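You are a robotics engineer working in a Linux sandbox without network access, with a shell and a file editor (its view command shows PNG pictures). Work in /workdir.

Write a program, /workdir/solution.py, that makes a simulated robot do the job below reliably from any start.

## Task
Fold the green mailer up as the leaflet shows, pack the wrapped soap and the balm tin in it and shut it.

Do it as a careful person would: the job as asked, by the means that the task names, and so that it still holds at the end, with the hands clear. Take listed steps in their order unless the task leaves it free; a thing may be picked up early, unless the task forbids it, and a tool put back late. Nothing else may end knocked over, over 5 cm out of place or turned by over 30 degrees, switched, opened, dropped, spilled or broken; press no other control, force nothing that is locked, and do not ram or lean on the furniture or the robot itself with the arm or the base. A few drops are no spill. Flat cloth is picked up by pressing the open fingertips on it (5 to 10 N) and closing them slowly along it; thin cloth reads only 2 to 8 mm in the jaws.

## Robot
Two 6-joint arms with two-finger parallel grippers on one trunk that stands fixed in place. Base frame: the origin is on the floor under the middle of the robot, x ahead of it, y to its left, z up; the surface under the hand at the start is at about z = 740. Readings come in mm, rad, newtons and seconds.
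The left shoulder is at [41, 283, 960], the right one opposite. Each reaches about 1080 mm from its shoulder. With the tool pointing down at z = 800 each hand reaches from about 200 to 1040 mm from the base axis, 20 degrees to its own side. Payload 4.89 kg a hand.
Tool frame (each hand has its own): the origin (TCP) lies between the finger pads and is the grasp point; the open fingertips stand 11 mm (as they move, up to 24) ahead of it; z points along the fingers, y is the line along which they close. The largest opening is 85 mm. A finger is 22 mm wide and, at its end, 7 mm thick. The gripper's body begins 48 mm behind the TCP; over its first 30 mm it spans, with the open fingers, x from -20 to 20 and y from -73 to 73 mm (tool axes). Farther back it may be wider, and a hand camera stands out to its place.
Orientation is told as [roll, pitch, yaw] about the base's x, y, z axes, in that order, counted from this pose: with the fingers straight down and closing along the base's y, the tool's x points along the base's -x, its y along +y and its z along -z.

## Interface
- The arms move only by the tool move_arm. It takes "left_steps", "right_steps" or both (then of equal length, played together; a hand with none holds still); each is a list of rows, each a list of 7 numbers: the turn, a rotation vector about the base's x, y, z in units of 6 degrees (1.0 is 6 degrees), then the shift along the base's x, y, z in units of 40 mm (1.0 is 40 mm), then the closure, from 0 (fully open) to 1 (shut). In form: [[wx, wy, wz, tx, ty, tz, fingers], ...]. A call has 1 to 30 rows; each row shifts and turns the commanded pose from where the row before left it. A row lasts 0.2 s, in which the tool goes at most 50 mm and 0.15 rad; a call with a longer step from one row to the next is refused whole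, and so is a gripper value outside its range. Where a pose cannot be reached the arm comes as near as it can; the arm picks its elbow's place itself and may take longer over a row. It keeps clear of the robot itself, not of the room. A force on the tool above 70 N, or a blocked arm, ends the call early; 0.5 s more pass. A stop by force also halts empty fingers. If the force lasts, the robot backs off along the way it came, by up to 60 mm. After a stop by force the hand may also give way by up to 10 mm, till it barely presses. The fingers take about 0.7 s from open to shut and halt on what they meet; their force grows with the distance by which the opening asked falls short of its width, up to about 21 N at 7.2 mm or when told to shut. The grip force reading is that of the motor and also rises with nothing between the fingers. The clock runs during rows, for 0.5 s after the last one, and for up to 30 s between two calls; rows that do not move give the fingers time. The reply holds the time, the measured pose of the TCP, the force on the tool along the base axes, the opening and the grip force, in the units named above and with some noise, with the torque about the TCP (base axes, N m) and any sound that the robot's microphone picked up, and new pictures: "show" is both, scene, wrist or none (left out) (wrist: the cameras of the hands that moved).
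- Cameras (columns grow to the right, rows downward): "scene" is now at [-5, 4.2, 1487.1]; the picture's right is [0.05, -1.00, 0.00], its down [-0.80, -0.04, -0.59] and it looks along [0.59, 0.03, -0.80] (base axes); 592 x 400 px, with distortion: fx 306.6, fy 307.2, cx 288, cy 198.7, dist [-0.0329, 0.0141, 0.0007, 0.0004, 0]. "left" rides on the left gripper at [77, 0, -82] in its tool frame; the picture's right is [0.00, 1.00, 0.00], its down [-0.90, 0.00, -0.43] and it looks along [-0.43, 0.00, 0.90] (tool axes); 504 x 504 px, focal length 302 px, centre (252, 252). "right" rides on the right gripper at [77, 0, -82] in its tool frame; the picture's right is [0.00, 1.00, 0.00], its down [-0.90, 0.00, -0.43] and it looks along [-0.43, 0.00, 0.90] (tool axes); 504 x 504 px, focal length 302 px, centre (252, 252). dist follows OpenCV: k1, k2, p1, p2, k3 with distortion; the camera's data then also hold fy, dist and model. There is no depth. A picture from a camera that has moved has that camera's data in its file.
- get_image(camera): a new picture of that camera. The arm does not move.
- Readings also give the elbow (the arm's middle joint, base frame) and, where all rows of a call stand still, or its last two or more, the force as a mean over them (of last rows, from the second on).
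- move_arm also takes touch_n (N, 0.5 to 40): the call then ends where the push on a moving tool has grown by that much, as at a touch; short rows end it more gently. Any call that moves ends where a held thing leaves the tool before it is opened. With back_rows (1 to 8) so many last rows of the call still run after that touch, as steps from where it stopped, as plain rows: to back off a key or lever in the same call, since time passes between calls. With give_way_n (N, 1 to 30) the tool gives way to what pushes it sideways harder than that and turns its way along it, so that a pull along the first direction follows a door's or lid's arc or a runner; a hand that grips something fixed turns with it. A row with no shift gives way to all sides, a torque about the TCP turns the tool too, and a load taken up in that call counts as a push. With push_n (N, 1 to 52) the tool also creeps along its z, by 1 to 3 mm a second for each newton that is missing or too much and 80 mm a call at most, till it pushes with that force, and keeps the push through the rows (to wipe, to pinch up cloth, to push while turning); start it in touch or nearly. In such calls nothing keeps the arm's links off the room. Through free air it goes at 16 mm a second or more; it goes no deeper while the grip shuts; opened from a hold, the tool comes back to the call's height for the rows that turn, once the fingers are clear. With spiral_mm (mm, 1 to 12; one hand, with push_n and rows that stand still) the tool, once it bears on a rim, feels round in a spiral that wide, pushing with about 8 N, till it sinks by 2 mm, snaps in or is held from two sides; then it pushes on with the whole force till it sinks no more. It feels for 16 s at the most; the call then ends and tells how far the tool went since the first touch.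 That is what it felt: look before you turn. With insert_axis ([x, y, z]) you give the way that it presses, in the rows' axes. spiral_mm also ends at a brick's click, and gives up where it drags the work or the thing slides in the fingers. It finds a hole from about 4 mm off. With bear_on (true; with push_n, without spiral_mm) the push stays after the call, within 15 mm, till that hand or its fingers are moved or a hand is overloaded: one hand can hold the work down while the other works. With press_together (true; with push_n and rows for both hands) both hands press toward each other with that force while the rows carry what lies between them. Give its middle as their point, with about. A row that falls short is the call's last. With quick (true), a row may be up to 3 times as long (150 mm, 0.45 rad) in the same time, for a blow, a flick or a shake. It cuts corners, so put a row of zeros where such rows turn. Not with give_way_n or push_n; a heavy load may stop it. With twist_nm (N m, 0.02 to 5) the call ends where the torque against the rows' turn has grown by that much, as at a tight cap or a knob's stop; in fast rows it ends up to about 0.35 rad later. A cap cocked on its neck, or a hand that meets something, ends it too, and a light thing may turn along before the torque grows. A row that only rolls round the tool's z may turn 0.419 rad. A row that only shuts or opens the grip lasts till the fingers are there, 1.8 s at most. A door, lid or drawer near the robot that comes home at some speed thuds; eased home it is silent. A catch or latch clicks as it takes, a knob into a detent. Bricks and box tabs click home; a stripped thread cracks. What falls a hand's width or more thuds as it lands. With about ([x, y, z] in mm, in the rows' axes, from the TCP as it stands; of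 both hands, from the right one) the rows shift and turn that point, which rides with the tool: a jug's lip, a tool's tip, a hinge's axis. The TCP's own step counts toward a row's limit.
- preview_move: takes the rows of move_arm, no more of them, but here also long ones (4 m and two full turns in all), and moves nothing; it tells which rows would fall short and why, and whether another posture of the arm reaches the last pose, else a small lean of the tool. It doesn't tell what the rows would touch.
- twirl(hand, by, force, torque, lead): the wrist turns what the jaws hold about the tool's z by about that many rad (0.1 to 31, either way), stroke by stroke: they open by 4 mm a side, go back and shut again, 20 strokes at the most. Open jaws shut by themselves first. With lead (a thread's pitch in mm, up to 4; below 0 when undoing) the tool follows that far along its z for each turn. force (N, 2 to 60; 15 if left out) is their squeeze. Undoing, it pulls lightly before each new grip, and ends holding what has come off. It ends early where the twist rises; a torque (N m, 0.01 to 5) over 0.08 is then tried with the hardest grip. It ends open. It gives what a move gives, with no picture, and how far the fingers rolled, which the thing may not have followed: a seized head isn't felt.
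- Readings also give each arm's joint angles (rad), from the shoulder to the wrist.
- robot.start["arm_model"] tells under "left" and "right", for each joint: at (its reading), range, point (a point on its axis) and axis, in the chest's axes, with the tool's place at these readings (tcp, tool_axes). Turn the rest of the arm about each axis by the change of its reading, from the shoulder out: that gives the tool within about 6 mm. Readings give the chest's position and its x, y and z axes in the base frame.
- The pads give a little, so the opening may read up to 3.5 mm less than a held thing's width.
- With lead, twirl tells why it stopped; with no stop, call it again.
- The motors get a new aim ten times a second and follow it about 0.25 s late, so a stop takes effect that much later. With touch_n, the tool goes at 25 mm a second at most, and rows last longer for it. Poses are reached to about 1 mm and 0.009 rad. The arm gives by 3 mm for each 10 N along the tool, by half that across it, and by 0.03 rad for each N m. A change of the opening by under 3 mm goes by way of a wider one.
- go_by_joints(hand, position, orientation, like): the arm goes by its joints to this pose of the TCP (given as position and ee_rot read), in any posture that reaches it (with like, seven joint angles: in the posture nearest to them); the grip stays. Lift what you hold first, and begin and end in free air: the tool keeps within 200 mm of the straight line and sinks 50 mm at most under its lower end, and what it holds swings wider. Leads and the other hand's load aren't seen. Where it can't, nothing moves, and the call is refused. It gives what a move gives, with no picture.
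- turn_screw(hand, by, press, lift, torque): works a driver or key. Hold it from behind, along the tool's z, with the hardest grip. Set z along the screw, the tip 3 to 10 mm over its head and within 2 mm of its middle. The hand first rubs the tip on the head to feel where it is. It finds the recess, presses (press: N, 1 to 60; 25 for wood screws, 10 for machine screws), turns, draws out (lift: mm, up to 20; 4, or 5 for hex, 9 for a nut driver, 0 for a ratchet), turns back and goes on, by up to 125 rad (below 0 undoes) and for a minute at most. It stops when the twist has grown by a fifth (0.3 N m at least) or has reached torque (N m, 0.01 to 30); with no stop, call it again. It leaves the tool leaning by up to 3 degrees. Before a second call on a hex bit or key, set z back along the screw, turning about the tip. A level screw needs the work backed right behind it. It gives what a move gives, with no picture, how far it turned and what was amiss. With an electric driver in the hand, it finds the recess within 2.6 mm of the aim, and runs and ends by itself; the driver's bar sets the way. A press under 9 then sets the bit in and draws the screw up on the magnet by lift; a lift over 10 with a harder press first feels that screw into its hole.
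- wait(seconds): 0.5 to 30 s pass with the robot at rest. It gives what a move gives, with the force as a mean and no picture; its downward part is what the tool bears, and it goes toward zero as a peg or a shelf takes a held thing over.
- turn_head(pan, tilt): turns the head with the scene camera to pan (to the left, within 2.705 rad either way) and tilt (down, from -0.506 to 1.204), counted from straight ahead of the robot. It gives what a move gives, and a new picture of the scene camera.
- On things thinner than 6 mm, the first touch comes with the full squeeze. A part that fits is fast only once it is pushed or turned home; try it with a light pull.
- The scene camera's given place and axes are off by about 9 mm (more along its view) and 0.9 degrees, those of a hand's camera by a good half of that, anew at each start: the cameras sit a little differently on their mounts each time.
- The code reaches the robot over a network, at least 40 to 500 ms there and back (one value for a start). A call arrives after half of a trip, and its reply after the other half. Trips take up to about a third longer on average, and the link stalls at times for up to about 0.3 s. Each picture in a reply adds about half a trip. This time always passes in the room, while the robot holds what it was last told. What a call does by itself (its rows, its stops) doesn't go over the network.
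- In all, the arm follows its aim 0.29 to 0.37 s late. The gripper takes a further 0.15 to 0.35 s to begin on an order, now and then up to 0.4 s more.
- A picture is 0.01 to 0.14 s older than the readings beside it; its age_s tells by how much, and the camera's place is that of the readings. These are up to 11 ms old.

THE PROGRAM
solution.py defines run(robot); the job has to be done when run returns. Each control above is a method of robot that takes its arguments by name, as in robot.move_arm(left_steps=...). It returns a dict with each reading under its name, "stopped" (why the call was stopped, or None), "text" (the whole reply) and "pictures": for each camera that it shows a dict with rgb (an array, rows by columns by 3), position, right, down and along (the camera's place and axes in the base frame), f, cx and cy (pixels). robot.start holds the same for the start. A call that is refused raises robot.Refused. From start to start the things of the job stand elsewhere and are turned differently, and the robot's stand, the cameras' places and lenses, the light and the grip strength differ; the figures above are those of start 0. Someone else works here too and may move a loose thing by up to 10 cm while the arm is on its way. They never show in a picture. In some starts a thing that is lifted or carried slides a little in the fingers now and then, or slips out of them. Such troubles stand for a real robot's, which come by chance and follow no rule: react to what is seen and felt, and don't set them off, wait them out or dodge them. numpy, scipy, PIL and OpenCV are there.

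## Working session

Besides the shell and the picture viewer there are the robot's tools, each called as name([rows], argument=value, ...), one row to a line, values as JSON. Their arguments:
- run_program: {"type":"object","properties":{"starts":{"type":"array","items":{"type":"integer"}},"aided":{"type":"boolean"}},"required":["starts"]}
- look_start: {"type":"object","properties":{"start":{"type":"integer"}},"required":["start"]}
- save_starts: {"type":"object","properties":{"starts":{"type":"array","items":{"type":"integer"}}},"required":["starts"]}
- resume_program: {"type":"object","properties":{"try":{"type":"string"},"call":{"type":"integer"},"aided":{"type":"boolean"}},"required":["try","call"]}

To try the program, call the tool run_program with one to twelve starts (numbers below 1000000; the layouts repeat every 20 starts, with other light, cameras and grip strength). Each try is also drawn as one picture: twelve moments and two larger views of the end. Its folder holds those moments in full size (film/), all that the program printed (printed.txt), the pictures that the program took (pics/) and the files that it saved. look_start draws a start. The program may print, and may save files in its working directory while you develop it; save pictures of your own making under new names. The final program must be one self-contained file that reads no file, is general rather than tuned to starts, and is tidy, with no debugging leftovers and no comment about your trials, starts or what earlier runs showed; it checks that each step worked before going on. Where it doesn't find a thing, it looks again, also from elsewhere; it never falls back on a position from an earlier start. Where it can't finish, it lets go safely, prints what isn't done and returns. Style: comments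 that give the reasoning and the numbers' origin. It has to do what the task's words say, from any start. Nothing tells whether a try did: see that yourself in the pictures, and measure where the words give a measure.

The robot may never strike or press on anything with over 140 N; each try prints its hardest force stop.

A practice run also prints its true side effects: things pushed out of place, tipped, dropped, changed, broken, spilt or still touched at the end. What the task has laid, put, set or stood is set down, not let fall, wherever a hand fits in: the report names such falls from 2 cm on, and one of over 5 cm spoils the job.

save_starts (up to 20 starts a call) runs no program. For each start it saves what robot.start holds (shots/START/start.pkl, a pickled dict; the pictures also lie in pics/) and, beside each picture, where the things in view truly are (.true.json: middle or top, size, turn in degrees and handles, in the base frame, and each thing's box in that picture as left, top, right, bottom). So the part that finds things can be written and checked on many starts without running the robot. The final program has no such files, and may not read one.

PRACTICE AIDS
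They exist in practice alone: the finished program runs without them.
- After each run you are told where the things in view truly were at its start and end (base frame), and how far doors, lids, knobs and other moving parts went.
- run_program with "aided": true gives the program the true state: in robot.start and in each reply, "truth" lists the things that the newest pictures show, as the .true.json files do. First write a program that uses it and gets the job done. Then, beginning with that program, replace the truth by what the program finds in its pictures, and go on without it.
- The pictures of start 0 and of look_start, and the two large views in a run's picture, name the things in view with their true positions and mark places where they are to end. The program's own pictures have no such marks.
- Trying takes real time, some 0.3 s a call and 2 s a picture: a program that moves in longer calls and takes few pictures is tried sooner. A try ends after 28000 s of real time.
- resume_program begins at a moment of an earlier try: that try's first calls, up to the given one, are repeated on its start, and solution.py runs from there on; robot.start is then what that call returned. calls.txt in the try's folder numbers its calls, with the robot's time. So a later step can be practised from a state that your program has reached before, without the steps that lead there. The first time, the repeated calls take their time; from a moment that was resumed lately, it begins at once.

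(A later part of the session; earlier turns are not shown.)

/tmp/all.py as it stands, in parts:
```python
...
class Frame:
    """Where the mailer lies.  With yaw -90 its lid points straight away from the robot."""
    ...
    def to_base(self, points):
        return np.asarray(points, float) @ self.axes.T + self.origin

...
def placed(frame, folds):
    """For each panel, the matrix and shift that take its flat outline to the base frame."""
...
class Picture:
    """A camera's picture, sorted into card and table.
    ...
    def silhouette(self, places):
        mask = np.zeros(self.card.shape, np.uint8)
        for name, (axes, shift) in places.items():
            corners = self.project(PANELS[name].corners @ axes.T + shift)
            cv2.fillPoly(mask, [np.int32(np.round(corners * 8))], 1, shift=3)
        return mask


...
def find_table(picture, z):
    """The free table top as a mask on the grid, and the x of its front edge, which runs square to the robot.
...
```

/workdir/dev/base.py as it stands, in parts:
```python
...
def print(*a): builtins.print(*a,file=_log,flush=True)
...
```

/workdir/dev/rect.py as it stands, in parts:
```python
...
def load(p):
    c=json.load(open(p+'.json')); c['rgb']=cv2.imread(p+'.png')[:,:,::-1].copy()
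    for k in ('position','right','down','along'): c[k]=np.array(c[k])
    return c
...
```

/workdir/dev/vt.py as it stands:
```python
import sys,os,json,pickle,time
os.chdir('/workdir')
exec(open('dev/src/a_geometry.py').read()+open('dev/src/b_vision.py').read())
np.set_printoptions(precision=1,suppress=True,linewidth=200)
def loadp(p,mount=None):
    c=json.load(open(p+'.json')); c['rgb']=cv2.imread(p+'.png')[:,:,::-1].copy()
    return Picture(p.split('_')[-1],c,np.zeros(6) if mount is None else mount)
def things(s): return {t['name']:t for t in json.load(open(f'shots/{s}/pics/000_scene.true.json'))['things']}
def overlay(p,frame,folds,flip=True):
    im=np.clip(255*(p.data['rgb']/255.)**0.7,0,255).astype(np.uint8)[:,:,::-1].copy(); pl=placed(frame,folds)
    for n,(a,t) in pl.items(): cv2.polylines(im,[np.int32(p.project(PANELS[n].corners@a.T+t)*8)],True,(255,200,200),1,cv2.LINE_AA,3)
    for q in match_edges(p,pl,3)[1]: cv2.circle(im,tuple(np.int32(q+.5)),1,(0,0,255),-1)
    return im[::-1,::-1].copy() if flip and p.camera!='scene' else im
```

run_program(starts=[1,4,5,12,19], aided=true)

```text
start 1: the program ran to its end; ended at 122 s after 51 calls; force stops 1, the hardest at 70 N; side effects: gift box lid is still touched; picture: runs/025_start1/film.png
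truly, at the start (base frame, mm): green mailer middle [446.0, -177.0, 741.0], turned 35.0 degrees; wrapped soap middle [516.0, 253.0, 750.0], turned -177.0 degrees; green mailer inside top [444.0, -174.0, 742.0], turned 35.0 degrees; balm tin middle [519.0, -487.0, 749.0], turned -77.0 degrees; green mailer right inner wall middle [603.0, -68.0, 741.0], turned to 0.0 degrees (shut 90.0, open 0.0); green mailer right wall top middle [575.0, -87.0, 741.0], turned to 0.0 degrees (shut 90.0, open 0.0); green mailer right back ear middle [489.0, -42.0, 741.0], turned to 0.0 degrees (shut 90.0, open 0.0); green mailer left front ear middle [403.0, -313.0, 741.0], turned to -0.0 degrees (shut 90.0, open 0.0); green mailer front wall middle [496.0, -249.0, 741.0], turned to 0.0 degrees (shut 90.0, open 0.0); green mailer right lid wing middle [432.0, 28.0, 741.0], turned to 0.0 degrees (shut 90.0, open 0.0); green mailer right outer wall middle [547.0, -107.0, 741.0], turned to -0.0 degrees (shut 90.0, open 0.0); leaflet middle [839.0, 250.0, 873.0], turned -85.0 degrees; green mailer left outer wall middle [345.0, -248.0, 741.0], turned to -0.0 degrees (shut 90.0, open 0.0); green mailer left wall top middle [317.0, -267.0, 741.0], turned to -0.0 degrees (shut 90.0, open 0.0); green mailer right front ear middle [588.0, -183.0, 741.0], turned to -0.0 degrees (shut 90.0, open 0.0); green mailer left inner wall middle [289.0, -287.0, 741.0], turned to -0.0 degrees (shut 90.0, open 0.0)
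truly, at the end (base frame, mm): green mailer middle [589.0, -210.0, 741.0], turned 5.0 degrees; wrapped soap middle [516.0, 253.0, 750.0], turned -177.0 degrees; green mailer inside top [589.0, -206.0, 742.0], turned 5.0 degrees; balm tin middle [517.0, -547.0, 749.0], turned -77.0 degrees; green mailer left outer wall middle [467.0, -220.0, 741.0], turned to -0.0 degrees (shut 90.0, open 0.0); green mailer left wall top middle [432.0, -223.0, 741.0], turned to 0.8 degrees (shut 90.0, open 0.0); green mailer right lid wing middle [680.0, -25.0, 741.0], turned to 0.6 degrees (shut 90.0, open 0.0); green mailer right back ear middle [694.0, -114.0, 741.0], turned to 0.6 degrees (shut 90.0, open 0.0); green mailer lid middle [574.0, -35.0, 741.0], turned to 0.0 degrees (shut 90.0, open 0.0); green mailer left front ear middle [484.0, -306.0, 742.0], turned to 0.7 degrees (shut 90.0, open 0.0); green mailer back wall middle [581.0, -122.0, 741.0], turned to -0.0 degrees (shut 90.0, open 0.0); green mailer left inner wall middle [399.0, -226.0, 742.0], turned to 0.1 degrees (shut 90.0, open 0.0); green mailer left back ear middle [469.0, -133.0, 741.0], turned to 0.8 degrees (shut 90.0, open 0.0); green mailer front wall middle [597.0, -297.0, 741.0], turned to 0.6 degrees (shut 90.0, open 0.0); green mailer tuck flap middle [567.0, 48.0, 741.0], turned to 0.7 degrees (shut 90.0, open 0.0); green mailer right outer wall middle [712.0, -199.0, 741.0], turned to 0.0 degrees (shut 90.0, open 0.0)
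truly, parts that move: green mailer right inner wall turns from 90 (shut) to 0 (open) degrees: 0 at the start, 0 to 0 on the way, -0 at the end; green mailer right wall top turns from 90 (shut) to 0 (open) degrees: 0 at the start, 0 to 0 on the way, -0 at the end; green mailer right back ear turns from 90 (shut) to 0 (open) degrees: 0 at the start, 0 to 0.6 on the way, 0.6 at the end; green mailer left front ear turns from 90 (shut) to 0 (open) degrees: -0 at the start, -0 to 0.7 on the way, 0.7 at the end; green mailer front wall turns from 90 (shut) to 0 (open) degrees: 0 at the start, 0 to 0.6 on the way, 0.6 at the end; green mailer right lid wing turns from 90 (shut) to 0 (open) degrees: 0 at the start, 0 to 0.6 on the way, 0.6 at the end; green mailer right outer wall turns from 90 (shut) to 0 (open) degrees: -0 at the start, -0 to -0 on the way, 0 at the end; green mailer left outer wall turns from 90 (shut) to 0 (open) degrees: -0 at the start, -0 to 0.1 on the way, -0 at the end

start 4: the program ran to its end; ended at 152 s after 67 calls; force stops 1, the hardest at 70 N; side effects: gift box is still touched; gift box back is still touched; picture: runs/025_start4/film.png
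truly, at the start (base frame, mm): green mailer middle [504.0, -154.0, 741.0], turned -23.0 degrees; wrapped soap middle [422.0, 154.0, 750.0], turned 59.0 degrees; green mailer inside top [506.0, -151.0, 742.0], turned -23.0 degrees; balm tin middle [337.0, -281.0, 749.0], turned -16.0 degrees; green mailer tuck flap middle [607.0, 83.0, 741.0], turned to -0.0 degrees (shut 90.0, open 0.0); green mailer lid middle [573.0, 6.0, 741.0], turned to -0.0 degrees (shut 90.0, open 0.0); green mailer left lid wing middle [476.0, 49.0, 741.0], turned to 0.0 degrees (shut 90.0, open 0.0); green mailer back wall middle [539.0, -74.0, 741.0], turned to -0.0 degrees (shut 90.0, open 0.0); green mailer left back ear middle [434.0, -30.0, 741.0], turned to 0.0 degrees (shut 90.0, open 0.0); green mailer right lid wing middle [672.0, -35.0, 741.0], turned to 0.0 degrees (shut 90.0, open 0.0); green mailer right front ear middle [574.0, -279.0, 741.0], turned to -0.0 degrees (shut 90.0, open 0.0); green mailer right back ear middle [642.0, -120.0, 741.0], turned to 0.0 degrees (shut 90.0, open 0.0); green mailer left outer wall middle [391.0, -106.0, 741.0], turned to -0.0 degrees (shut 90.0, open 0.0); green mailer left wall top middle [360.0, -92.0, 741.0], turned to 0.0 degrees (shut 90.0, open 0.0); green mailer right inner wall middle [679.0, -230.0, 741.0], turned to 0.0 degrees (shut 90.0, open 0.0); green mailer front wall middle [469.0, -235.0, 741.0], turned to 0.0 degrees (shut 90.0, open 0.0)
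truly, at the end (base frame, mm): green mailer middle [482.0, -126.0, 741.0], turned -90.0 degrees; wrapped soap middle [453.0, 268.0, 750.0], turned 0.0 degrees; green mailer inside top [486.0, -126.0, 742.0], turned -90.0 degrees; balm tin middle [454.0, -523.0, 749.0], turned -15.0 degrees; green mailer back wall middle [570.0, -126.0, 741.0], turned to 0.0 degrees (shut 90.0, open 0.0); green mailer right back ear middle [569.0, -239.0, 741.0], turned to 0.3 degrees (shut 90.0, open 0.0); green mailer left back ear middle [568.0, -12.0, 741.0], turned to 0.1 degrees (shut 90.0, open 0.0); green mailer lid middle [657.0, -125.0, 741.0], turned to -0.0 degrees (shut 90.0, open 0.0); green mailer right outer wall middle [483.0, -249.0, 741.0], turned to 0.0 degrees (shut 90.0, open 0.0); green mailer left outer wall middle [482.0, -3.0, 741.0], turned to 0.0 degrees (shut 90.0, open 0.0); green mailer front wall middle [395.0, -126.0, 741.0], turned to 0.4 degrees (shut 90.0, open 0.0); green mailer right lid wing middle [658.0, -232.0, 741.0], turned to 0.5 degrees (shut 90.0, open 0.0); green mailer left lid wing middle [658.0, -19.0, 741.0], turned to 0.6 degrees (shut 90.0, open 0.0); green mailer right wall top middle [483.0, -283.0, 741.0], turned to 0.4 degrees (shut 90.0, open 0.0); green mailer left wall top middle [482.0, 31.0, 741.0], turned to 0.0 degrees (shut 90.0, open 0.0); green mailer right front ear middle [396.0, -239.0, 741.0], turned to 0.2 degrees (shut 90.0, open 0.0)
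truly, parts that move: green mailer tuck flap turns from 90 (shut) to 0 (open) degrees: -0 at the start, -0 to 0.5 on the way, 0.5 at the end; green mailer lid turns from 90 (shut) to 0 (open) degrees: -0 at the start, -0 to -0 on the way, -0 at the end; green mailer left lid wing turns from 90 (shut) to 0 (open) degrees: 0 at the start, 0 to 0.6 on the way, 0.6 at the end; green mailer back wall turns from 90 (shut) to 0 (open) degrees: -0 at the start, -0 to -0 on the way, 0 at the end; green mailer left back ear turns from 90 (shut) to 0 (open) degrees: 0 at the start, 0 to 1 on the way, 0.1 at the end; green mailer right lid wing turns from 90 (shut) to 0 (open) degrees: 0 at the start, 0 to 0.5 on the way, 0.5 at the end; green mailer right front ear turns from 90 (shut) to 0 (open) degrees: -0 at the start, -0 to 0.2 on the way, 0.2 at the end; green mailer right back ear turns from 90 (shut) to 0 (open) degrees: 0 at the start, 0 to 0.3 on the way, 0.3 at the end

start 5: the program ran to its end; ended at 115 s after 55 calls; force stops 1, the hardest at 70 N; side effects: gift box is still touched; gift box front is still touched; picture: runs/025_start5/film.png
truly, at the start (base frame, mm): green mailer middle [637.0, 135.0, 741.0], turned 177.0 degrees; wrapped soap middle [677.0, 443.0, 750.0], turned -173.0 degrees; green mailer inside top [637.0, 131.0, 742.0], turned 177.0 degrees; balm tin middle [627.0, -234.0, 749.0], turned 80.0 degrees; green mailer tuck flap middle [622.0, -123.0, 741.0], turned to -0.0 degrees (shut 90.0, open 0.0); green mailer lid middle [627.0, -40.0, 741.0], turned to -0.0 degrees (shut 90.0, open 0.0); green mailer left lid wing middle [733.0, -47.0, 741.0], turned to 0.0 degrees (shut 90.0, open 0.0); green mailer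 right lid wing middle [520.0, -34.0, 741.0], turned to 0.0 degrees (shut 90.0, open 0.0); green mailer back wall middle [632.0, 47.0, 741.0], turned to -0.0 degrees (shut 90.0, open 0.0); green mailer left back ear middle [745.0, 42.0, 741.0], turned to 0.0 degrees (shut 90.0, open 0.0); green mailer right back ear middle [519.0, 55.0, 741.0], turned to 0.0 degrees (shut 90.0, open 0.0); green mailer right front ear middle [529.0, 228.0, 741.0], turned to -0.0 degrees (shut 90.0, open 0.0); green mailer left outer wall middle [760.0, 127.0, 741.0], turned to -0.0 degrees (shut 90.0, open 0.0); green mailer front wall middle [642.0, 222.0, 741.0], turned to 0.0 degrees (shut 90.0, open 0.0); green mailer right outer wall middle [514.0, 142.0, 741.0], turned to -0.0 degrees (shut 90.0, open 0.0); green mailer right wall top middle [480.0, 144.0, 741.0], turned to 0.0 degrees (shut 90.0, open 0.0)
truly, at the end (base frame, mm): green mailer middle [587.0, -76.0, 741.0], turned -177.0 degrees; green mailer inside top [587.0, -80.0, 742.0], turned -177.0 degrees; green mailer front wall middle [581.0, 11.0, 741.0], turned to 0.1 degrees (shut 90.0, open 0.0); green mailer lid middle [597.0, -251.0, 741.0], turned to 0.1 degrees (shut 90.0, open 0.0); green mailer right lid wing middle [491.0, -258.0, 741.0], turned to 0.6 degrees (shut 90.0, open 0.0); green mailer back wall middle [592.0, -164.0, 741.0], turned to -0.1 degrees (shut 90.0, open 0.0); green mailer right back ear middle [479.0, -169.0, 741.0], turned to 0.5 degrees (shut 90.0, open 0.0); green mailer left front ear middle [695.0, 17.0, 741.0], turned to 0.4 degrees (shut 90.0, open 0.0); green mailer left outer wall middle [709.0, -69.0, 741.0], turned to 0.0 degrees (shut 90.0, open 0.0); green mailer tuck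 flap middle [602.0, -334.0, 741.0], turned to 0.7 degrees (shut 90.0, open 0.0); green mailer right front ear middle [469.0, 3.0, 741.0], turned to 0.3 degrees (shut 90.0, open 0.0); green mailer left wall top middle [744.0, -67.0, 741.0], turned to 0.0 degrees (shut 90.0, open 0.0); green mailer right outer wall middle [464.0, -84.0, 741.0], turned to 0.0 degrees (shut 90.0, open 0.0); green mailer left lid wing middle [704.0, -245.0, 741.0], turned to 0.6 degrees (shut 90.0, open 0.0); green mailer left back ear middle [705.0, -156.0, 741.0], turned to 0.4 degrees (shut 90.0, open 0.0); green mailer left inner wall middle [777.0, -65.0, 741.0], turned to 0.0 degrees (shut 90.0, open 0.0)
truly, parts that move: green mailer tuck flap turns from 90 (shut) to 0 (open) degrees: -0 at the start, -0 to 0.7 on the way, 0.7 at the end; green mailer lid turns from 90 (shut) to 0 (open) degrees: -0 at the start, -0 to 0.1 on the way, 0.1 at the end; green mailer left lid wing turns from 90 (shut) to 0 (open) degrees: 0 at the start, 0 to 0.6 on the way, 0.6 at the end; green mailer right lid wing turns from 90 (shut) to 0 (open) degrees: 0 at the start, 0 to 0.6 on the way, 0.6 at the end; green mailer back wall turns from 90 (shut) to 0 (open) degrees: -0 at the start, -0.1 to -0 on the way, -0.1 at the end; green mailer left back ear turns from 90 (shut) to 0 (open) degrees: 0 at the start, 0 to 0.4 on the way, 0.4 at the end; green mailer right back ear turns from 90 (shut) to 0 (open) degrees: 0 at the start, 0 to 0.5 on the way, 0.5 at the end; green mailer right front ear turns from 90 (shut) to 0 (open) degrees: -0 at the start, -0 to 0.3 on the way, 0.3 at the end

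start 12: the program ran to its end; ended at 442 s after 219 calls; force stops 0; side effects: gift box right dust is still touched; gift box flap is still touched; picture: runs/025_start12/film.png
truly, at the start (base frame, mm): green mailer middle [688.0, 77.0, 741.0], turned -105.0 degrees; wrapped soap middle [688.0, 414.0, 750.0], turned 155.0 degrees; green mailer inside top [692.0, 76.0, 742.0], turned -105.0 degrees; balm tin middle [762.0, -152.0, 749.0], turned -16.0 degrees; green mailer left front ear middle [634.0, 209.0, 741.0], turned to -0.0 degrees (shut 90.0, open 0.0); green mailer right inner wall middle [639.0, -107.0, 741.0], turned to 0.0 degrees (shut 90.0, open 0.0); green mailer right wall top middle [648.0, -75.0, 741.0], turned to 0.0 degrees (shut 90.0, open 0.0); green mailer right front ear middle [576.0, -10.0, 741.0], turned to -0.0 degrees (shut 90.0, open 0.0); green mailer right outer wall middle [657.0, -41.0, 741.0], turned to -0.0 degrees (shut 90.0, open 0.0); green mailer left inner wall middle [738.0, 262.0, 741.0], turned to 0.0 degrees (shut 90.0, open 0.0); green mailer left wall top middle [729.0, 229.0, 741.0], turned to 0.0 degrees (shut 90.0, open 0.0); green mailer front wall middle [604.0, 100.0, 741.0], turned to 0.0 degrees (shut 90.0, open 0.0); green mailer left outer wall middle [720.0, 196.0, 741.0], turned to -0.0 degrees (shut 90.0, open 0.0); green mailer right back ear middle [743.0, -54.0, 741.0], turned to 0.0 degrees (shut 90.0, open 0.0)
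truly, at the end (base frame, mm): green mailer middle [623.0, 50.0, 741.0], turned 148.0 degrees; wrapped soap middle [688.0, 414.0, 750.0], turned 155.0 degrees; green mailer inside top [621.0, 47.0, 742.0], turned 148.0 degrees; balm tin middle [641.0, -134.0, 749.0], turned -15.0 degrees; green mailer right lid wing middle [501.0, 56.0, 861.0], turned to 2.9 degrees (shut 90.0, open 0.0); green mailer lid middle [591.0, -2.0, 860.0], turned to -0.6 degrees (shut 90.0, open 0.0); green mailer tuck flap middle [599.0, 12.0, 937.0], turned to 41.4 degrees (shut 90.0, open 0.0); green mailer right wall top middle [547.0, 97.0, 805.0], turned to 90.0 degrees (shut 90.0, open 0.0); green mailer back wall middle [593.0, 2.0, 773.0], turned to 88.2 degrees (shut 90.0, open 0.0); green mailer right outer wall middle [545.0, 98.0, 773.0], turned to 89.6 degrees (shut 90.0, open 0.0); green mailer right inner wall middle [550.0, 95.0, 774.0], turned to 89.4 degrees (shut 90.0, open 0.0); green mailer left lid wing middle [681.0, -58.0, 861.0], turned to 0.2 degrees (shut 90.0, open 0.0); green mailer front wall middle [653.0, 99.0, 773.0], turned to 86.7 degrees (shut 90.0, open 0.0); green mailer left wall top middle [698.0, 3.0, 805.0], turned to 89.8 degrees (shut 90.0, open 0.0); green mailer left inner wall middle [696.0, 5.0, 774.0], turned to 89.5 degrees (shut 90.0, open 0.0); green mailer left outer wall middle [700.0, 2.0, 773.0], turned to 89.6 degrees (shut 90.0, open 0.0)
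truly, parts that move: green mailer left front ear turns from 90 (shut) to 0 (open) degrees: -0 at the start, -30.7 to 164.5 on the way, 89.5 at the end; green mailer right inner wall turns from 90 (shut) to 0 (open) degrees: 0 at the start, 0 to 127 on the way, 89.4 at the end; green mailer right wall top turns from 90 (shut) to 0 (open) degrees: 0 at the start, 0 to 91.1 on the way, 90 at the end; green mailer right front ear turns from 90 (shut) to 0 (open) degrees: -0 at the start, -30.6 to 162.6 on the way, 89.5 at the end; green mailer right outer wall turns from 90 (shut) to 0 (open) degrees: -0 at the start, -0 to 90.4 on the way, 89.6 at the end; green mailer left inner wall turns from 90 (shut) to 0 (open) degrees: 0 at the start, -0.1 to 130 on the way, 89.5 at the end; green mailer left wall top turns from 90 (shut) to 0 (open) degrees: 0 at the start, -0.1 to 90.9 on the way, 89.8 at the end; green mailer front wall turns from 90 (shut) to 0 (open) degrees: 0 at the start, 0 to 154.5 on the way, 86.7 at the end

start 19: the program ran to its end; ended at 72 s after 37 calls; force stops 1, the hardest at 70 N; side effects: gift box is still touched; picture: runs/025_start19/film.png
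truly, at the start (base frame, mm): green mailer middle [441.0, -97.0, 741.0], turned -127.0 degrees; wrapped soap middle [487.0, 280.0, 750.0], turned -167.0 degrees; green mailer inside top [445.0, -100.0, 742.0], turned -127.0 degrees; balm tin middle [375.0, -429.0, 749.0], turned 52.0 degrees; green mailer left inner wall middle [556.0, 56.0, 741.0], turned to 0.0 degrees (shut 90.0, open 0.0); green mailer left wall top middle [535.0, 29.0, 741.0], turned to 0.0 degrees (shut 90.0, open 0.0); green mailer left outer wall middle [515.0, 1.0, 741.0], turned to -0.0 degrees (shut 90.0, open 0.0); green mailer left front ear middle [440.0, 45.0, 741.0], turned to -0.0 degrees (shut 90.0, open 0.0); green mailer left back ear middle [578.0, -58.0, 741.0], turned to 0.0 degrees (shut 90.0, open 0.0); green mailer front wall middle [371.0, -45.0, 741.0], turned to 0.0 degrees (shut 90.0, open 0.0); green mailer left lid wing middle [646.0, -117.0, 741.0], turned to 0.0 degrees (shut 90.0, open 0.0); leaflet middle [790.0, 312.0, 873.0], turned -74.0 degrees; green mailer back wall middle [512.0, -150.0, 741.0], turned to -0.0 degrees (shut 90.0, open 0.0); green mailer tuck flap middle [649.0, -252.0, 741.0], turned to -0.0 degrees (shut 90.0, open 0.0); green mailer right lid wing middle [519.0, -288.0, 741.0], turned to 0.0 degrees (shut 90.0, open 0.0); green mailer lid middle [582.0, -202.0, 741.0], turned to -0.0 degrees (shut 90.0, open 0.0)
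truly, at the end (base frame, mm): green mailer middle [446.0, -96.0, 741.0], turned -127.0 degrees; wrapped soap middle [487.0, 280.0, 750.0], turned -167.0 degrees; green mailer inside top [450.0, -99.0, 742.0], turned -127.0 degrees; balm tin middle [453.0, -523.0, 749.0], turned 51.0 degrees; green mailer back wall middle [517.0, -149.0, 741.0], turned to 0.0 degrees (shut 90.0, open 0.0); green mailer right back ear middle [448.0, -239.0, 741.0], turned to 0.1 degrees (shut 90.0, open 0.0); green mailer right outer wall middle [373.0, -195.0, 741.0], turned to 0.0 degrees (shut 90.0, open 0.0); green mailer left back ear middle [583.0, -57.0, 741.0], turned to 0.1 degrees (shut 90.0, open 0.0); green mailer front wall middle [376.0, -44.0, 741.0], turned to 0.2 degrees (shut 90.0, open 0.0); green mailer lid middle [587.0, -201.0, 741.0], turned to -0.0 degrees (shut 90.0, open 0.0); green mailer left outer wall middle [520.0, 2.0, 741.0], turned to 0.0 degrees (shut 90.0, open 0.0); green mailer right wall top middle [352.0, -223.0, 741.0], turned to -0.0 degrees (shut 90.0, open 0.0); green mailer right lid wing middle [524.0, -287.0, 741.0], turned to 0.0 degrees (shut 90.0, open 0.0); green mailer right front ear middle [309.0, -136.0, 741.0], turned to 0.0 degrees (shut 90.0, open 0.0); green mailer left wall top middle [540.0, 30.0, 741.0], turned to -0.0 degrees (shut 90.0, open 0.0); green mailer left lid wing middle [651.0, -116.0, 741.0], turned to 0.0 degrees (shut 90.0, open 0.0)
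truly, parts that move: green mailer left inner wall turns from 90 (shut) to 0 (open) degrees: 0 at the start, 0 to 0 on the way, -0 at the end; green mailer left wall top turns from 90 (shut) to 0 (open) degrees: 0 at the start, 0 to 0 on the way, -0 at the end; green mailer left outer wall turns from 90 (shut) to 0 (open) degrees: -0 at the start, -0 to -0 on the way, 0 at the end; green mailer left front ear turns from 90 (shut) to 0 (open) degrees: -0 at the start, -0 to -0 on the way, 0 at the end; green mailer left back ear turns from 90 (shut) to 0 (open) degrees: 0 at the start, 0 to 0.1 on the way, 0.1 at the end; green mailer front wall turns from 90 (shut) to 0 (open) degrees: 0 at the start, 0 to 0.2 on the way, 0.2 at the end; green mailer left lid wing turns from 90 (shut) to 0 (open) degrees: 0 at the start, 0 to 0 on the way, 0 at the end; green mailer back wall turns from 90 (shut) to 0 (open) degrees: -0 at the start, -0 to -0 on the way, 0 at the end
```

```bash
cd /workdir; for s in 19 5 1; do echo == $s; grep -E "rub|lag|!!" runs/025_start$s/log.txt | grep -v "changed by" | cut -c1-150 | tail -7; done; echo == 4; grep -E "rub.*f\[|lag|!!|press" runs/025_start4/log.txt | grep -v "changed by" | cut -c1-150 | tail -22
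```

```text
== 19
#35 t69 rub:  
#36 t71 rub: Rf[4,-1,17] 
#37 t72 rub:  box[-4,2,0,0,0]  AIMr[-89,1,5,0,0,0,0]
  !! stops so far: 1, the hardest at 70 N
  !! stopped in row 4 (right hand): the force on the tool passed its limit at 70 N (the readings are from after the stop); the commande
    self.rub({LEFT if hub[1] > 0 else RIGHT: [hub - 0.2 * stroke, hub + 0.8 * stroke]})
  File "solution.py", line 710, in rub
== 5
#53 t111 rub:  
#54 t113 rub: Lf[2,-1,8] Rf[3,2,12] 
#55 t114 rub:  box[-4,4,0,10,0]  AIMl[114,35,6,0,-1,0,0] AIMr[-117,-33,6,0,0,0,0]
  !! stops so far: 1, the hardest at 70 N
  !! stopped in row 6 (right hand): the force on the tool passed its limit at 70 N (the readings are from after the stop); the commande
.rub({side: [hub + ray(112, a - 90 * side) for a in np.linspace(-half, half, 9)] for side in HANDS})
  File "solution.py", line 710, in rub
== 1
#49 t117 rub:  
#50 t119 rub: Lf[-2,5,11] Rf[-3,1,14] 
#51 t122 rub: Lf[0,-1,3] box[-11,-11,0,-29,0]  AIMr[11,-10,5,0,0,0,0]
  !! stops so far: 1, the hardest at 70 N
  !! stopped in row 9 (right hand): the force on the tool passed its limit at 70 N (the readings are from after the stop); the commande
.rub({side: [hub + ray(112, a - 90 * side) for a in np.linspace(-half, half, 9)] for side in HANDS})
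  File "solution.py", line 710, in rub
== 4
#1 t2 withdraw:   lagl[0.4,1.2,-0.1]
#10 t24 withdraw:  box[2,4,0,1,0]  lagl[0.3,-0.8,-1.4]
#45 t103 rub: Rf[-2,-3,12] 
#46 t104 rub: Rf[-5,1,14] box[27,-4,0,1,0] 
#48 t110 withdraw:  box[28,-4,0,1,0]  lagl[-0.6,-1.0,0.4] lagr[-1.1,0.1,-0.0]
#52 t118 rub: Lf[-2,3,11] Rf[-2,-1,11] 
#53 t121 rub: Lf[-7,3,14] Rf[4,-3,11] box[-41,7,0,-42,0] 
#55 t126 withdraw:  box[-41,7,0,-42,0]  lagl[-1.1,-0.6,1.3]
#59 t134 rub: Lf[-1,-1,10] Rf[1,-1,8] 
#60 t137 rub: Lf[-4,-4,14] Rf[2,4,11] box[-26,-5,0,-24,0] 
#62 t142 withdraw:  box[-26,-5,0,-25,0]  lagl[-2.4,-0.0,-0.4] lagr[-0.3,-0.2,2.0]
#66 t150 rub: Rf[-1,-3,11] 
#67 t152 rub: Rf[1,-1,3] box[0,4,0,0,0] 
  !! stops so far: 1, the hardest at 70 N
  !! stopped in row 3 (right hand): the force on the tool passed its limit at 70 N (the readings are from after the stop); the commande
```

```bash
cd /workdir; grep -vE ': *$' runs/025_start12/log.txt | grep -E "lag|!!|FIT|FIX|Fail|by |pick|carry|leave" | sed 's/ [0-9.]*s$//' | cut -c1-190 | tail -62
```

```text
#69 t132 look: Lf[-1,0,22] box[-2,3,0,0,0]  lagr[-0.3,-0.4,2.0]
  FIT9 n=260 moved[-0.7,3.7;0.2] err[-1.1,-0.8,0.0] F=22
#77 t147 look: Lf[-1,-1,22] box[-1,-2,0,-1,0]  lagr[1.1,-1.7,2.2]
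  FIT10 n=234 moved[1.1,-1.7;-0.3] err[-2.2,-0.1,-0.7] F=22 T=19
#83 t154 look: Lf[-4,-6,26] box[-2,0,0,-1,0]  lagr[1.0,-2.2,1.7]
  FIT11 n=277 moved[0.4,0.1;-0.0] err[-2.6,-0.2,-0.6] F=22 T=18
  FIXED pose
#98 t190 look: Lf[-1,-3,25]  lagr[2.7,-2.0,-0.9]
  FIT12 n=300 moved[2.4,-0.8;0.0] err[-1.4,0.8,-0.0] F=22 T=44 lbe=-17(-14) rbe=-14 B=88
  FIT13 n=320 moved[0.1,1.7;0.4] err[-1.5,0.0,-0.4] F=88 T=52(46) lbe=-18(-14) rbe=-15 B=86 lfe=-11 rfe=-11
#111 t217 look: Rf[0,-6,24] box[-2,0,0,0,0]  lagl[-0.1,0.3,-1.2]
  FIT14 n=305 moved[-2.5,0.3;-0.0] err[0.9,-0.3,-0.4] F=86 T=48 lbe=-14 rbe=-20(-14) B=87 lfe=-11 rfe=-11
  FIT15 n=342 moved[-0.2,0.7;0.2] err[1.1,-1.0,-0.5] F=80 T=47 lbe=90 rbe=-17(-14) B=78 lfe=91 rfe=-11
#123 t249 leave_floor:  box[1,-2,0,-1,0] 
#127 t255 look: Lf[0,-5,21]  lagr[0.0,-0.4,-1.1]
  FIT16 n=254 moved[3.0,-1.6;-0.2] err[-1.9,0.6,-0.4] F=80 T=46 lbe=90 rbe=-14 B=79 lfe=91 rfe=-11
  FIT17 n=269 moved[-0.1,0.6;-0.1] err[-1.8,0.0,-0.2] F=80 T=46 lbe=90 rbe=91 B=78 lfe=91 rfe=91
  FIT18 n=267 moved[-0.3,1.5;0.5] err[-1.5,-0.4,0.2] F=86 T=43 lbe=90 rbe=90 B=90 lfe=91 rfe=91
#152 t313 look: Lf[0,-1,20]  lagr[1.6,-0.5,-1.1]
  FIT19 n=255 moved[-1.2,0.1;0.0] err[-0.3,0.5,0.2] F=86 T=44 lbe=90 rbe=89 B=90 lfe=91 rfe=90 ri=23
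  FIT20 n=256 moved[0.0,0.0;-0.0] err[-0.3,0.5,0.2] F=86 T=44 lbe=92 rbe=89 B=90 lfe=92 rfe=90 ri=23
  !! heard: click, click
#167 t353 leave_floor: Rf[-1,-3,13] 
#168 t354 look: Rf[-1,-4,15]  lagl[-0.9,-1.1,-2.6]
  FIT21 n=351 moved[-0.5,1.8;0.3] err[0.2,-1.3,-0.1] F=86 T=47 lbe=89 rbe=89 B=89 lfe=91 rfe=91 ri=95(90) ro=84(90) rt=90
#175 t364 look: Rf[1,-2,15]  lagl[2.0,0.9,0.0]
  FIT22 n=352 moved[1.8,0.8;-0.1] err[-0.6,-1.1,-0.0] F=86 T=48 lbe=89 rbe=89 B=89 lfe=90 rfe=91 ri=95(89) ro=87(90) rt=90 li=24
  FIT23 n=349 moved[0.0,-0.0;-0.0] err[-0.6,-1.1,-0.0] F=86 T=48 lbe=88 rbe=90 B=89 lfe=90 rfe=90 ri=94(89) ro=87(90) rt=91 li=24
  !! stopped in row 10 (left hand): the held thing left the tool
  !! heard: click, click
#187 t396 leave_wall: Rf[2,2,13] 
#188 t397 leave_wall: Rf[3,3,10] 
#189 t400 look: Rf[2,2,13] box[-1,-2,0,0,0]  lagl[-1.1,0.5,-0.4]
  FIT24 n=229 moved[-0.2,-1.2;-0.1] err[-0.5,-1.0,0.0] F=86 T=49 lbe=90 rbe=89 B=88 lfe=91 rfe=91 ri=93(89) ro=90 rt=94 li=90 lo=88 lt=92
#195 t407 look:   lagr[0.4,1.1,-0.1]
  FIT25 n=407 moved[-1.0,0.3;-0.1] err[-0.5,-0.3,0.1] F=84 T=50(45) lbe=84 rbe=83 B=88 lfe=88 rfe=85(90) ri=91 ro=89 rt=92 li=92 lo=89 lt=92
  balm tin by right: [ 848. -337.    0.] true [849.0, -336.0, 749.0] -16.0 tilt 0
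#203 t418 pick:   AIMr[1,0,0,0,0,0,9]
#204 t423 carry:  box[-145,-45,0,-42,0]  AIMr[1,-1,0,0,0,0,9]
#205 t425 carry:  box[-145,-45,0,-42,0]  AIMr[1,1,1,0,0,0,9]
#206 t426 carry:  box[-145,-45,0,-42,0] 
  FIT26 n=0 moved[0.5,-2.6;1.0] err[-154.9,-52.7,-53.9] F=87 T=45 lbe=90 rbe=89 B=88 lfe=91 rfe=91 ri=90 ro=90 rt=90 li=90 lo=90 lt=90
  FIXED pose
  balm tin by right: None true [641.0, -134.0, 749.0] -15.0 tilt 0
#212 t435 look: Lf[-26,-26,3] Rf[27,23,-4] box[-59,28,0,-69,0] L=-1 T=41 lagr[10.5,-87.0,-11.0]
  !! right hand out of reach, approached as far as the arm can: row 6 (row 6: the arm would meet the other arm; short by 3.0 mm and 0.0
#213 t436 look: Lf[-27,-20,1] Rf[26,21,-2] box[-60,29,0,-70,0]  lagl[4.0,8.9,1.5] lagr[10.1,-85.8,-10.1]
  !! right hand out of reach, approached as far as the arm can: row 1 (row 1: the arm would meet the other arm; short by 22.0 mm and 0.
#214 t437 look: Lf[-27,-20,1] Rf[28,20,-2] box[-60,30,0,-70,0]  lagl[4.1,8.8,1.2] lagr[9.6,-85.3,-9.7]
  !! right hand out of reach, approached as far as the arm can: row 1 (row 1: the arm would meet the other arm; short by 21.0 mm and 0.
#215 t438 look: Lf[-26,-20,1] Rf[26,20,-1] box[-60,30,0,-70,0]  lagl[4.1,8.8,1.2] lagr[9.6,-85.3,-9.7]
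  !! right hand out of reach, approached as far as the arm can: row 1 (row 1: the arm would meet the other arm; short by 24.0 mm and 0.
#216 t439 look: Lf[-27,-19,1] Rf[27,20,-0] box[-60,30,0,-70,0]  lagl[4.1,8.8,1.2] lagr[9.6,-85.3,-9.6]
  !! right hand out of reach, approached as far as the arm can: row 1 (row 1: the arm would meet the other arm; short by 21.0 mm and 0.
#217 t440 look: Lf[-27,-20,0] Rf[26,20,-1] box[-60,30,0,-70,0]  lagl[4.1,8.8,1.1] lagr[9.7,-85.3,-9.5]
  !! right hand out of reach, approached as far as the arm can: row 1 (row 1: the arm would meet the other arm; short by 22.0 mm and 0.
#218 t441 look: Lf[-27,-20,2] Rf[27,19,-1] box[-60,30,0,-70,0]  lagl[4.1,8.8,1.1] lagr[9.7,-85.3,-9.5]
  !! right hand out of reach, approached as far as the arm can: row 1 (row 1: the arm would meet the other arm; short by 22.0 mm and 0.
#219 t442 look: Lf[-26,-20,1] Rf[27,20,-0] box[-60,30,0,-70,0]  lagl[4.1,8.8,1.1] lagr[9.6,-85.2,-9.5]
  !! right hand out of reach, approached as far as the arm can: row 1 (row 1: the arm would meet the other arm; short by 22.0 mm and 0.
    raise Failed('a move was cut short: ' + why)
<run_path>.Failed: a move was cut short: a pose was out of reach
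```

```bash
cd /workdir
cat >> dev/vt.py <<'EOF'
def loadfits(run):
    D=pickle.load(open(f'runs/{run}/dump.pkl','rb'))
    for f in D['fits']: f['P']=lambda f=f:[Picture(c,{**d,'rgb':cv2.imdecode(d['rgb'],1)},m.copy()) for c,d,m in f['pics']]
    return D['fits']
EOF
python3 - <<'EOF'
exec(open('/workdir/dev/vt.py').read())
F=loadfits('025_start12'); ims=[]
for i,f in enumerate(F):
    if len(f['pics'])!=2: continue
    P=f['P'](); fr=Frame(*f['out'][0]); pl=placed(fr,f['out'][1]); o=[]
    for p in P:
        m=p.silhouette(pl)>0; o+=[100*(m&p.table).sum()/max(1,m.sum()),100*(~m&p.card).sum()/max(1,m.sum()),100*(m&p.card).sum()/max(1,m.sum())]
    pl=placed(Frame(*fr.to_base((20,0,0)),fr.yaw),f['out'][1]); m=P[1].silhouette(pl)>0
    print(i,np.array(o),'shift20: %.1f'%(100*(m&P[1].table).sum()/m.sum()))
    if i in(10,15,17,25): ims.append(overlay(P[0],fr,f['out'][1]))
cv2.imwrite('/tmp/a.png',np.vstack([np.hstack(ims[:2]),np.hstack(ims[2:])]))
EOF
```

```text
7 [  0.5   0.1  92.6   0.3 189.4  93.4] shift20: 4.4
8 [  0.6   0.4  85.2   0.3 330.9  70.5] shift20: 3.5
9 [  0.6   0.3  83.7   0.1 359.5  68.9] shift20: 2.9
10 [  0.2   0.   75.2   0.2 296.5  78.7] shift20: 5.2
11 [  0.1   0.   75.5   0.2 348.9  90.9] shift20: 5.3
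12 [  0.3   0.2  93.6   0.7 428.   89.6] shift20: 5.9
13 [  0.2   0.1  78.1   1.  437.   75. ] shift20: 3.0
14 [  0.5   0.1  91.4   0.8 488.6  78.1] shift20: 1.9
15 [  0.3   0.1  85.4   0.5 467.1  79.5] shift20: 2.1
16 [  0.8   0.   78.6   0.5 445.2  78. ] shift20: 6.1
17 [  0.7   0.   76.3   0.9 451.9  77.2] shift20: 6.2
18 [  0.9   0.   81.1   1.1 493.3  75.9] shift20: 6.2
19 [  0.9   0.1  79.2   0.8 491.9  75.9] shift20: 5.9
20 [  0.9   0.1  79.2   0.8 491.9  75.9] shift20: 5.9
21 [  0.4   0.1  90.9   0.5 676.2  86.8] shift20: 3.6
22 [  0.6   0.1  89.5   0.8 677.2  86.7] shift20: 3.5
23 [  0.6   0.1  89.4   0.8 677.7  86.7] shift20: 3.5
24 [  1.3   1.   82.8   0.4 908.1  75.4] shift20: 4.5
25 [  1.3   0.   83.    1.2 520.1  83.8] shift20: 5.7
26 [ 75.5  37.4   3.8  38.9 671.9  18.2] shift20: 38.7
```

View /tmp/a.png

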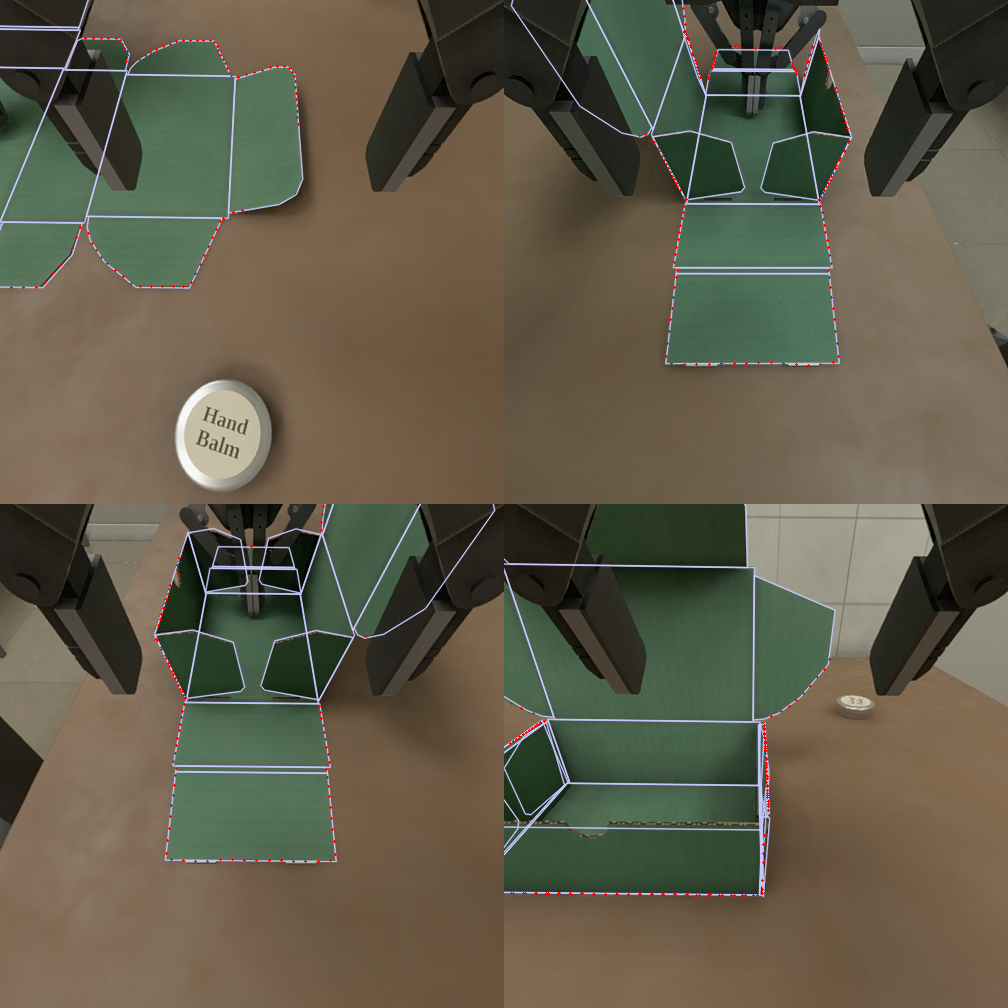

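```bash
cd /workdir; python3 - <<'EOF'
exec(open('/workdir/dev/vt.py').read())
F=loadfits('025_start12'); ims=[]
for i in (2,17):
    p=F[i]['P']()[-1]; im=p.data['rgb'][:,:,::-1].copy(); m=im//3; m[p.card]=(0,255,0); m[p.table]=(0,0,200); ims.append(np.hstack([im,m]))
    print(p.tone[380,100]*100,p.tone[20,300]*100)
cv2.imwrite('/tmp/a.png',np.vstack(ims))
EOF
```

```text
[ 26.2 -31.8  86.1] [ 26.5 -23.6  53. ]
[ 25.7 -31.   94.9] [ 25.8 -22.8  58.7]
```

View /tmp/a.png

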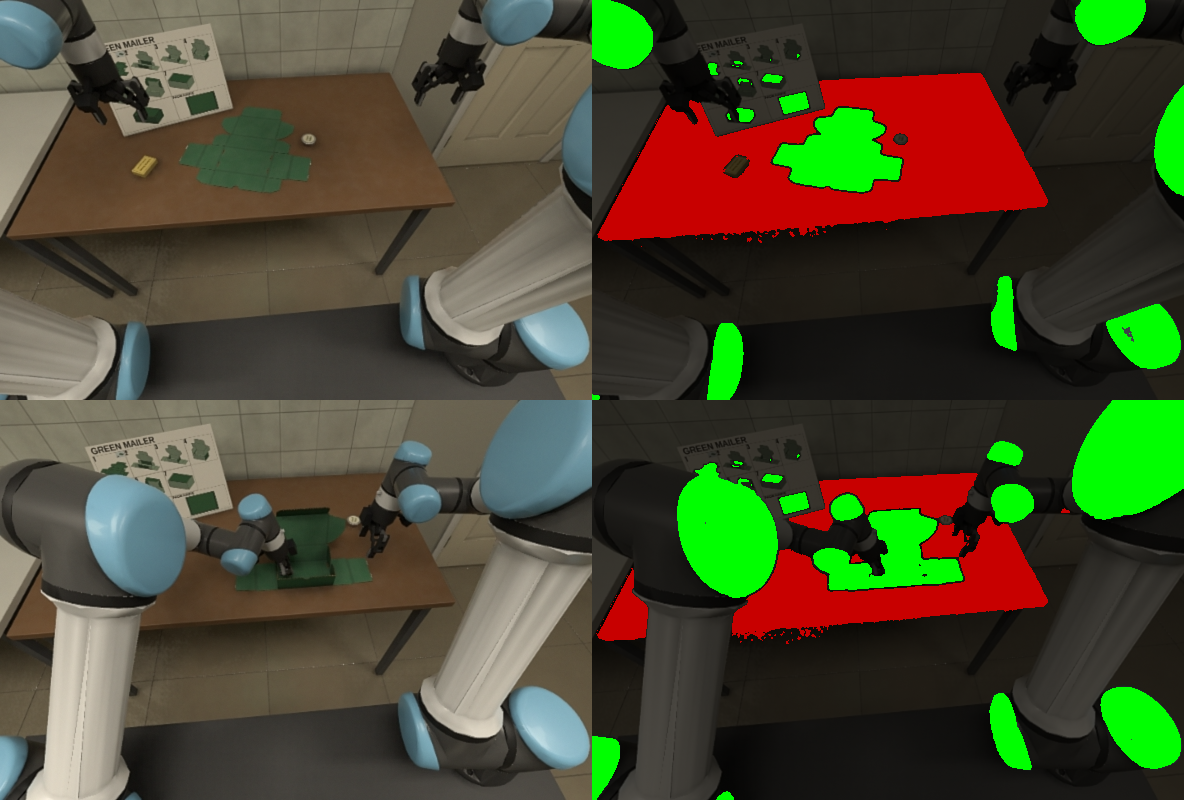

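```bash
cd /workdir; python3 - <<'EOF'
exec(open('/workdir/dev/vt.py').read())
import glob
for r in ('025_start12','025_start1','025_start4','025_start5','025_start19','023_start0','023_start6','023_start9','023_start11'):
    F=loadfits(r); o=[]
    for f in F[1:3]+F[17:18]+F[25:26]:
        for p in f['P']()[:5:2]:
            m=cv2.erode(p.silhouette(placed(Frame(*f['out'][0]),f['out'][1])),np.ones((5,5),np.uint8))>0
            o.append(np.percentile(p.tone[...,1][m&p.card],[1,99]))
    p=F[2]['P']()[0]; m=p.card.copy(); m[:280]=0
    print(r,'card g/b',np.min(o)*100,np.max(o)*100,'cap',np.percentile(p.tone[...,1][m],[50,99])*100,'edge',[find_table(f['P']()[0],740)[1] for f in F[2:4]],'cam z',p.position)
EOF
```

```text
025_start12 card g/b -5.04148006439209 42.61468291282656 cap [-46.9 -38.6] edge [np.float64(440.0), np.float64(440.0)] cam z [  -6.    -6.5 1486.1]
025_start1 card g/b -4.229489326477051 1.5895814895629898 cap [-45.   -1.7] edge [np.float64(304.0), np.float64(304.0)] cam z [  -6.2   -6.5 1486. ]
025_start4 card g/b -4.0740885734558105 3.4412803649902344 cap [-45.1 -37.7] edge [np.float64(252.0), np.float64(256.0)] cam z [  -6.    -6.3 1486.1]
025_start5 card g/b -3.970461368560791 4.15714693069458 cap [-44.9 -37.6] edge [np.float64(348.0), np.float64(348.0)] cam z [  -6.1   -6.3 1486. ]
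025_start19 card g/b -4.327940464019775 3.9814448356628422 cap [-46.2 -39.1] edge [np.float64(256.0), np.float64(256.0)] cam z [  -6.    -6.4 1486.1]
023_start0 card g/b -5.512977123260498 3.1126284599304186 cap [-47.4 -38.1] edge [np.float64(348.0), np.float64(348.0)] cam z [  -6.1   -6.4 1486. ]
023_start6 card g/b -4.967947006225586 5.233892202377325 cap [-46.8 -38.4] edge [np.float64(300.0), np.float64(300.0)] cam z [  -6.1   -6.5 1486. ]
023_start9 card g/b -4.421163558959961 4.218764305114746 cap [-46.1 -38.2] edge [np.float64(392.0), np.float64(392.0)] cam z [  -5.9   -6.3 1486.1]
023_start11 card g/b -4.347031593322754 4.730929136276243 cap [-45.7 -37.7] edge [np.float64(300.0)] cam z [  -6.    -6.4 1486.1]
```

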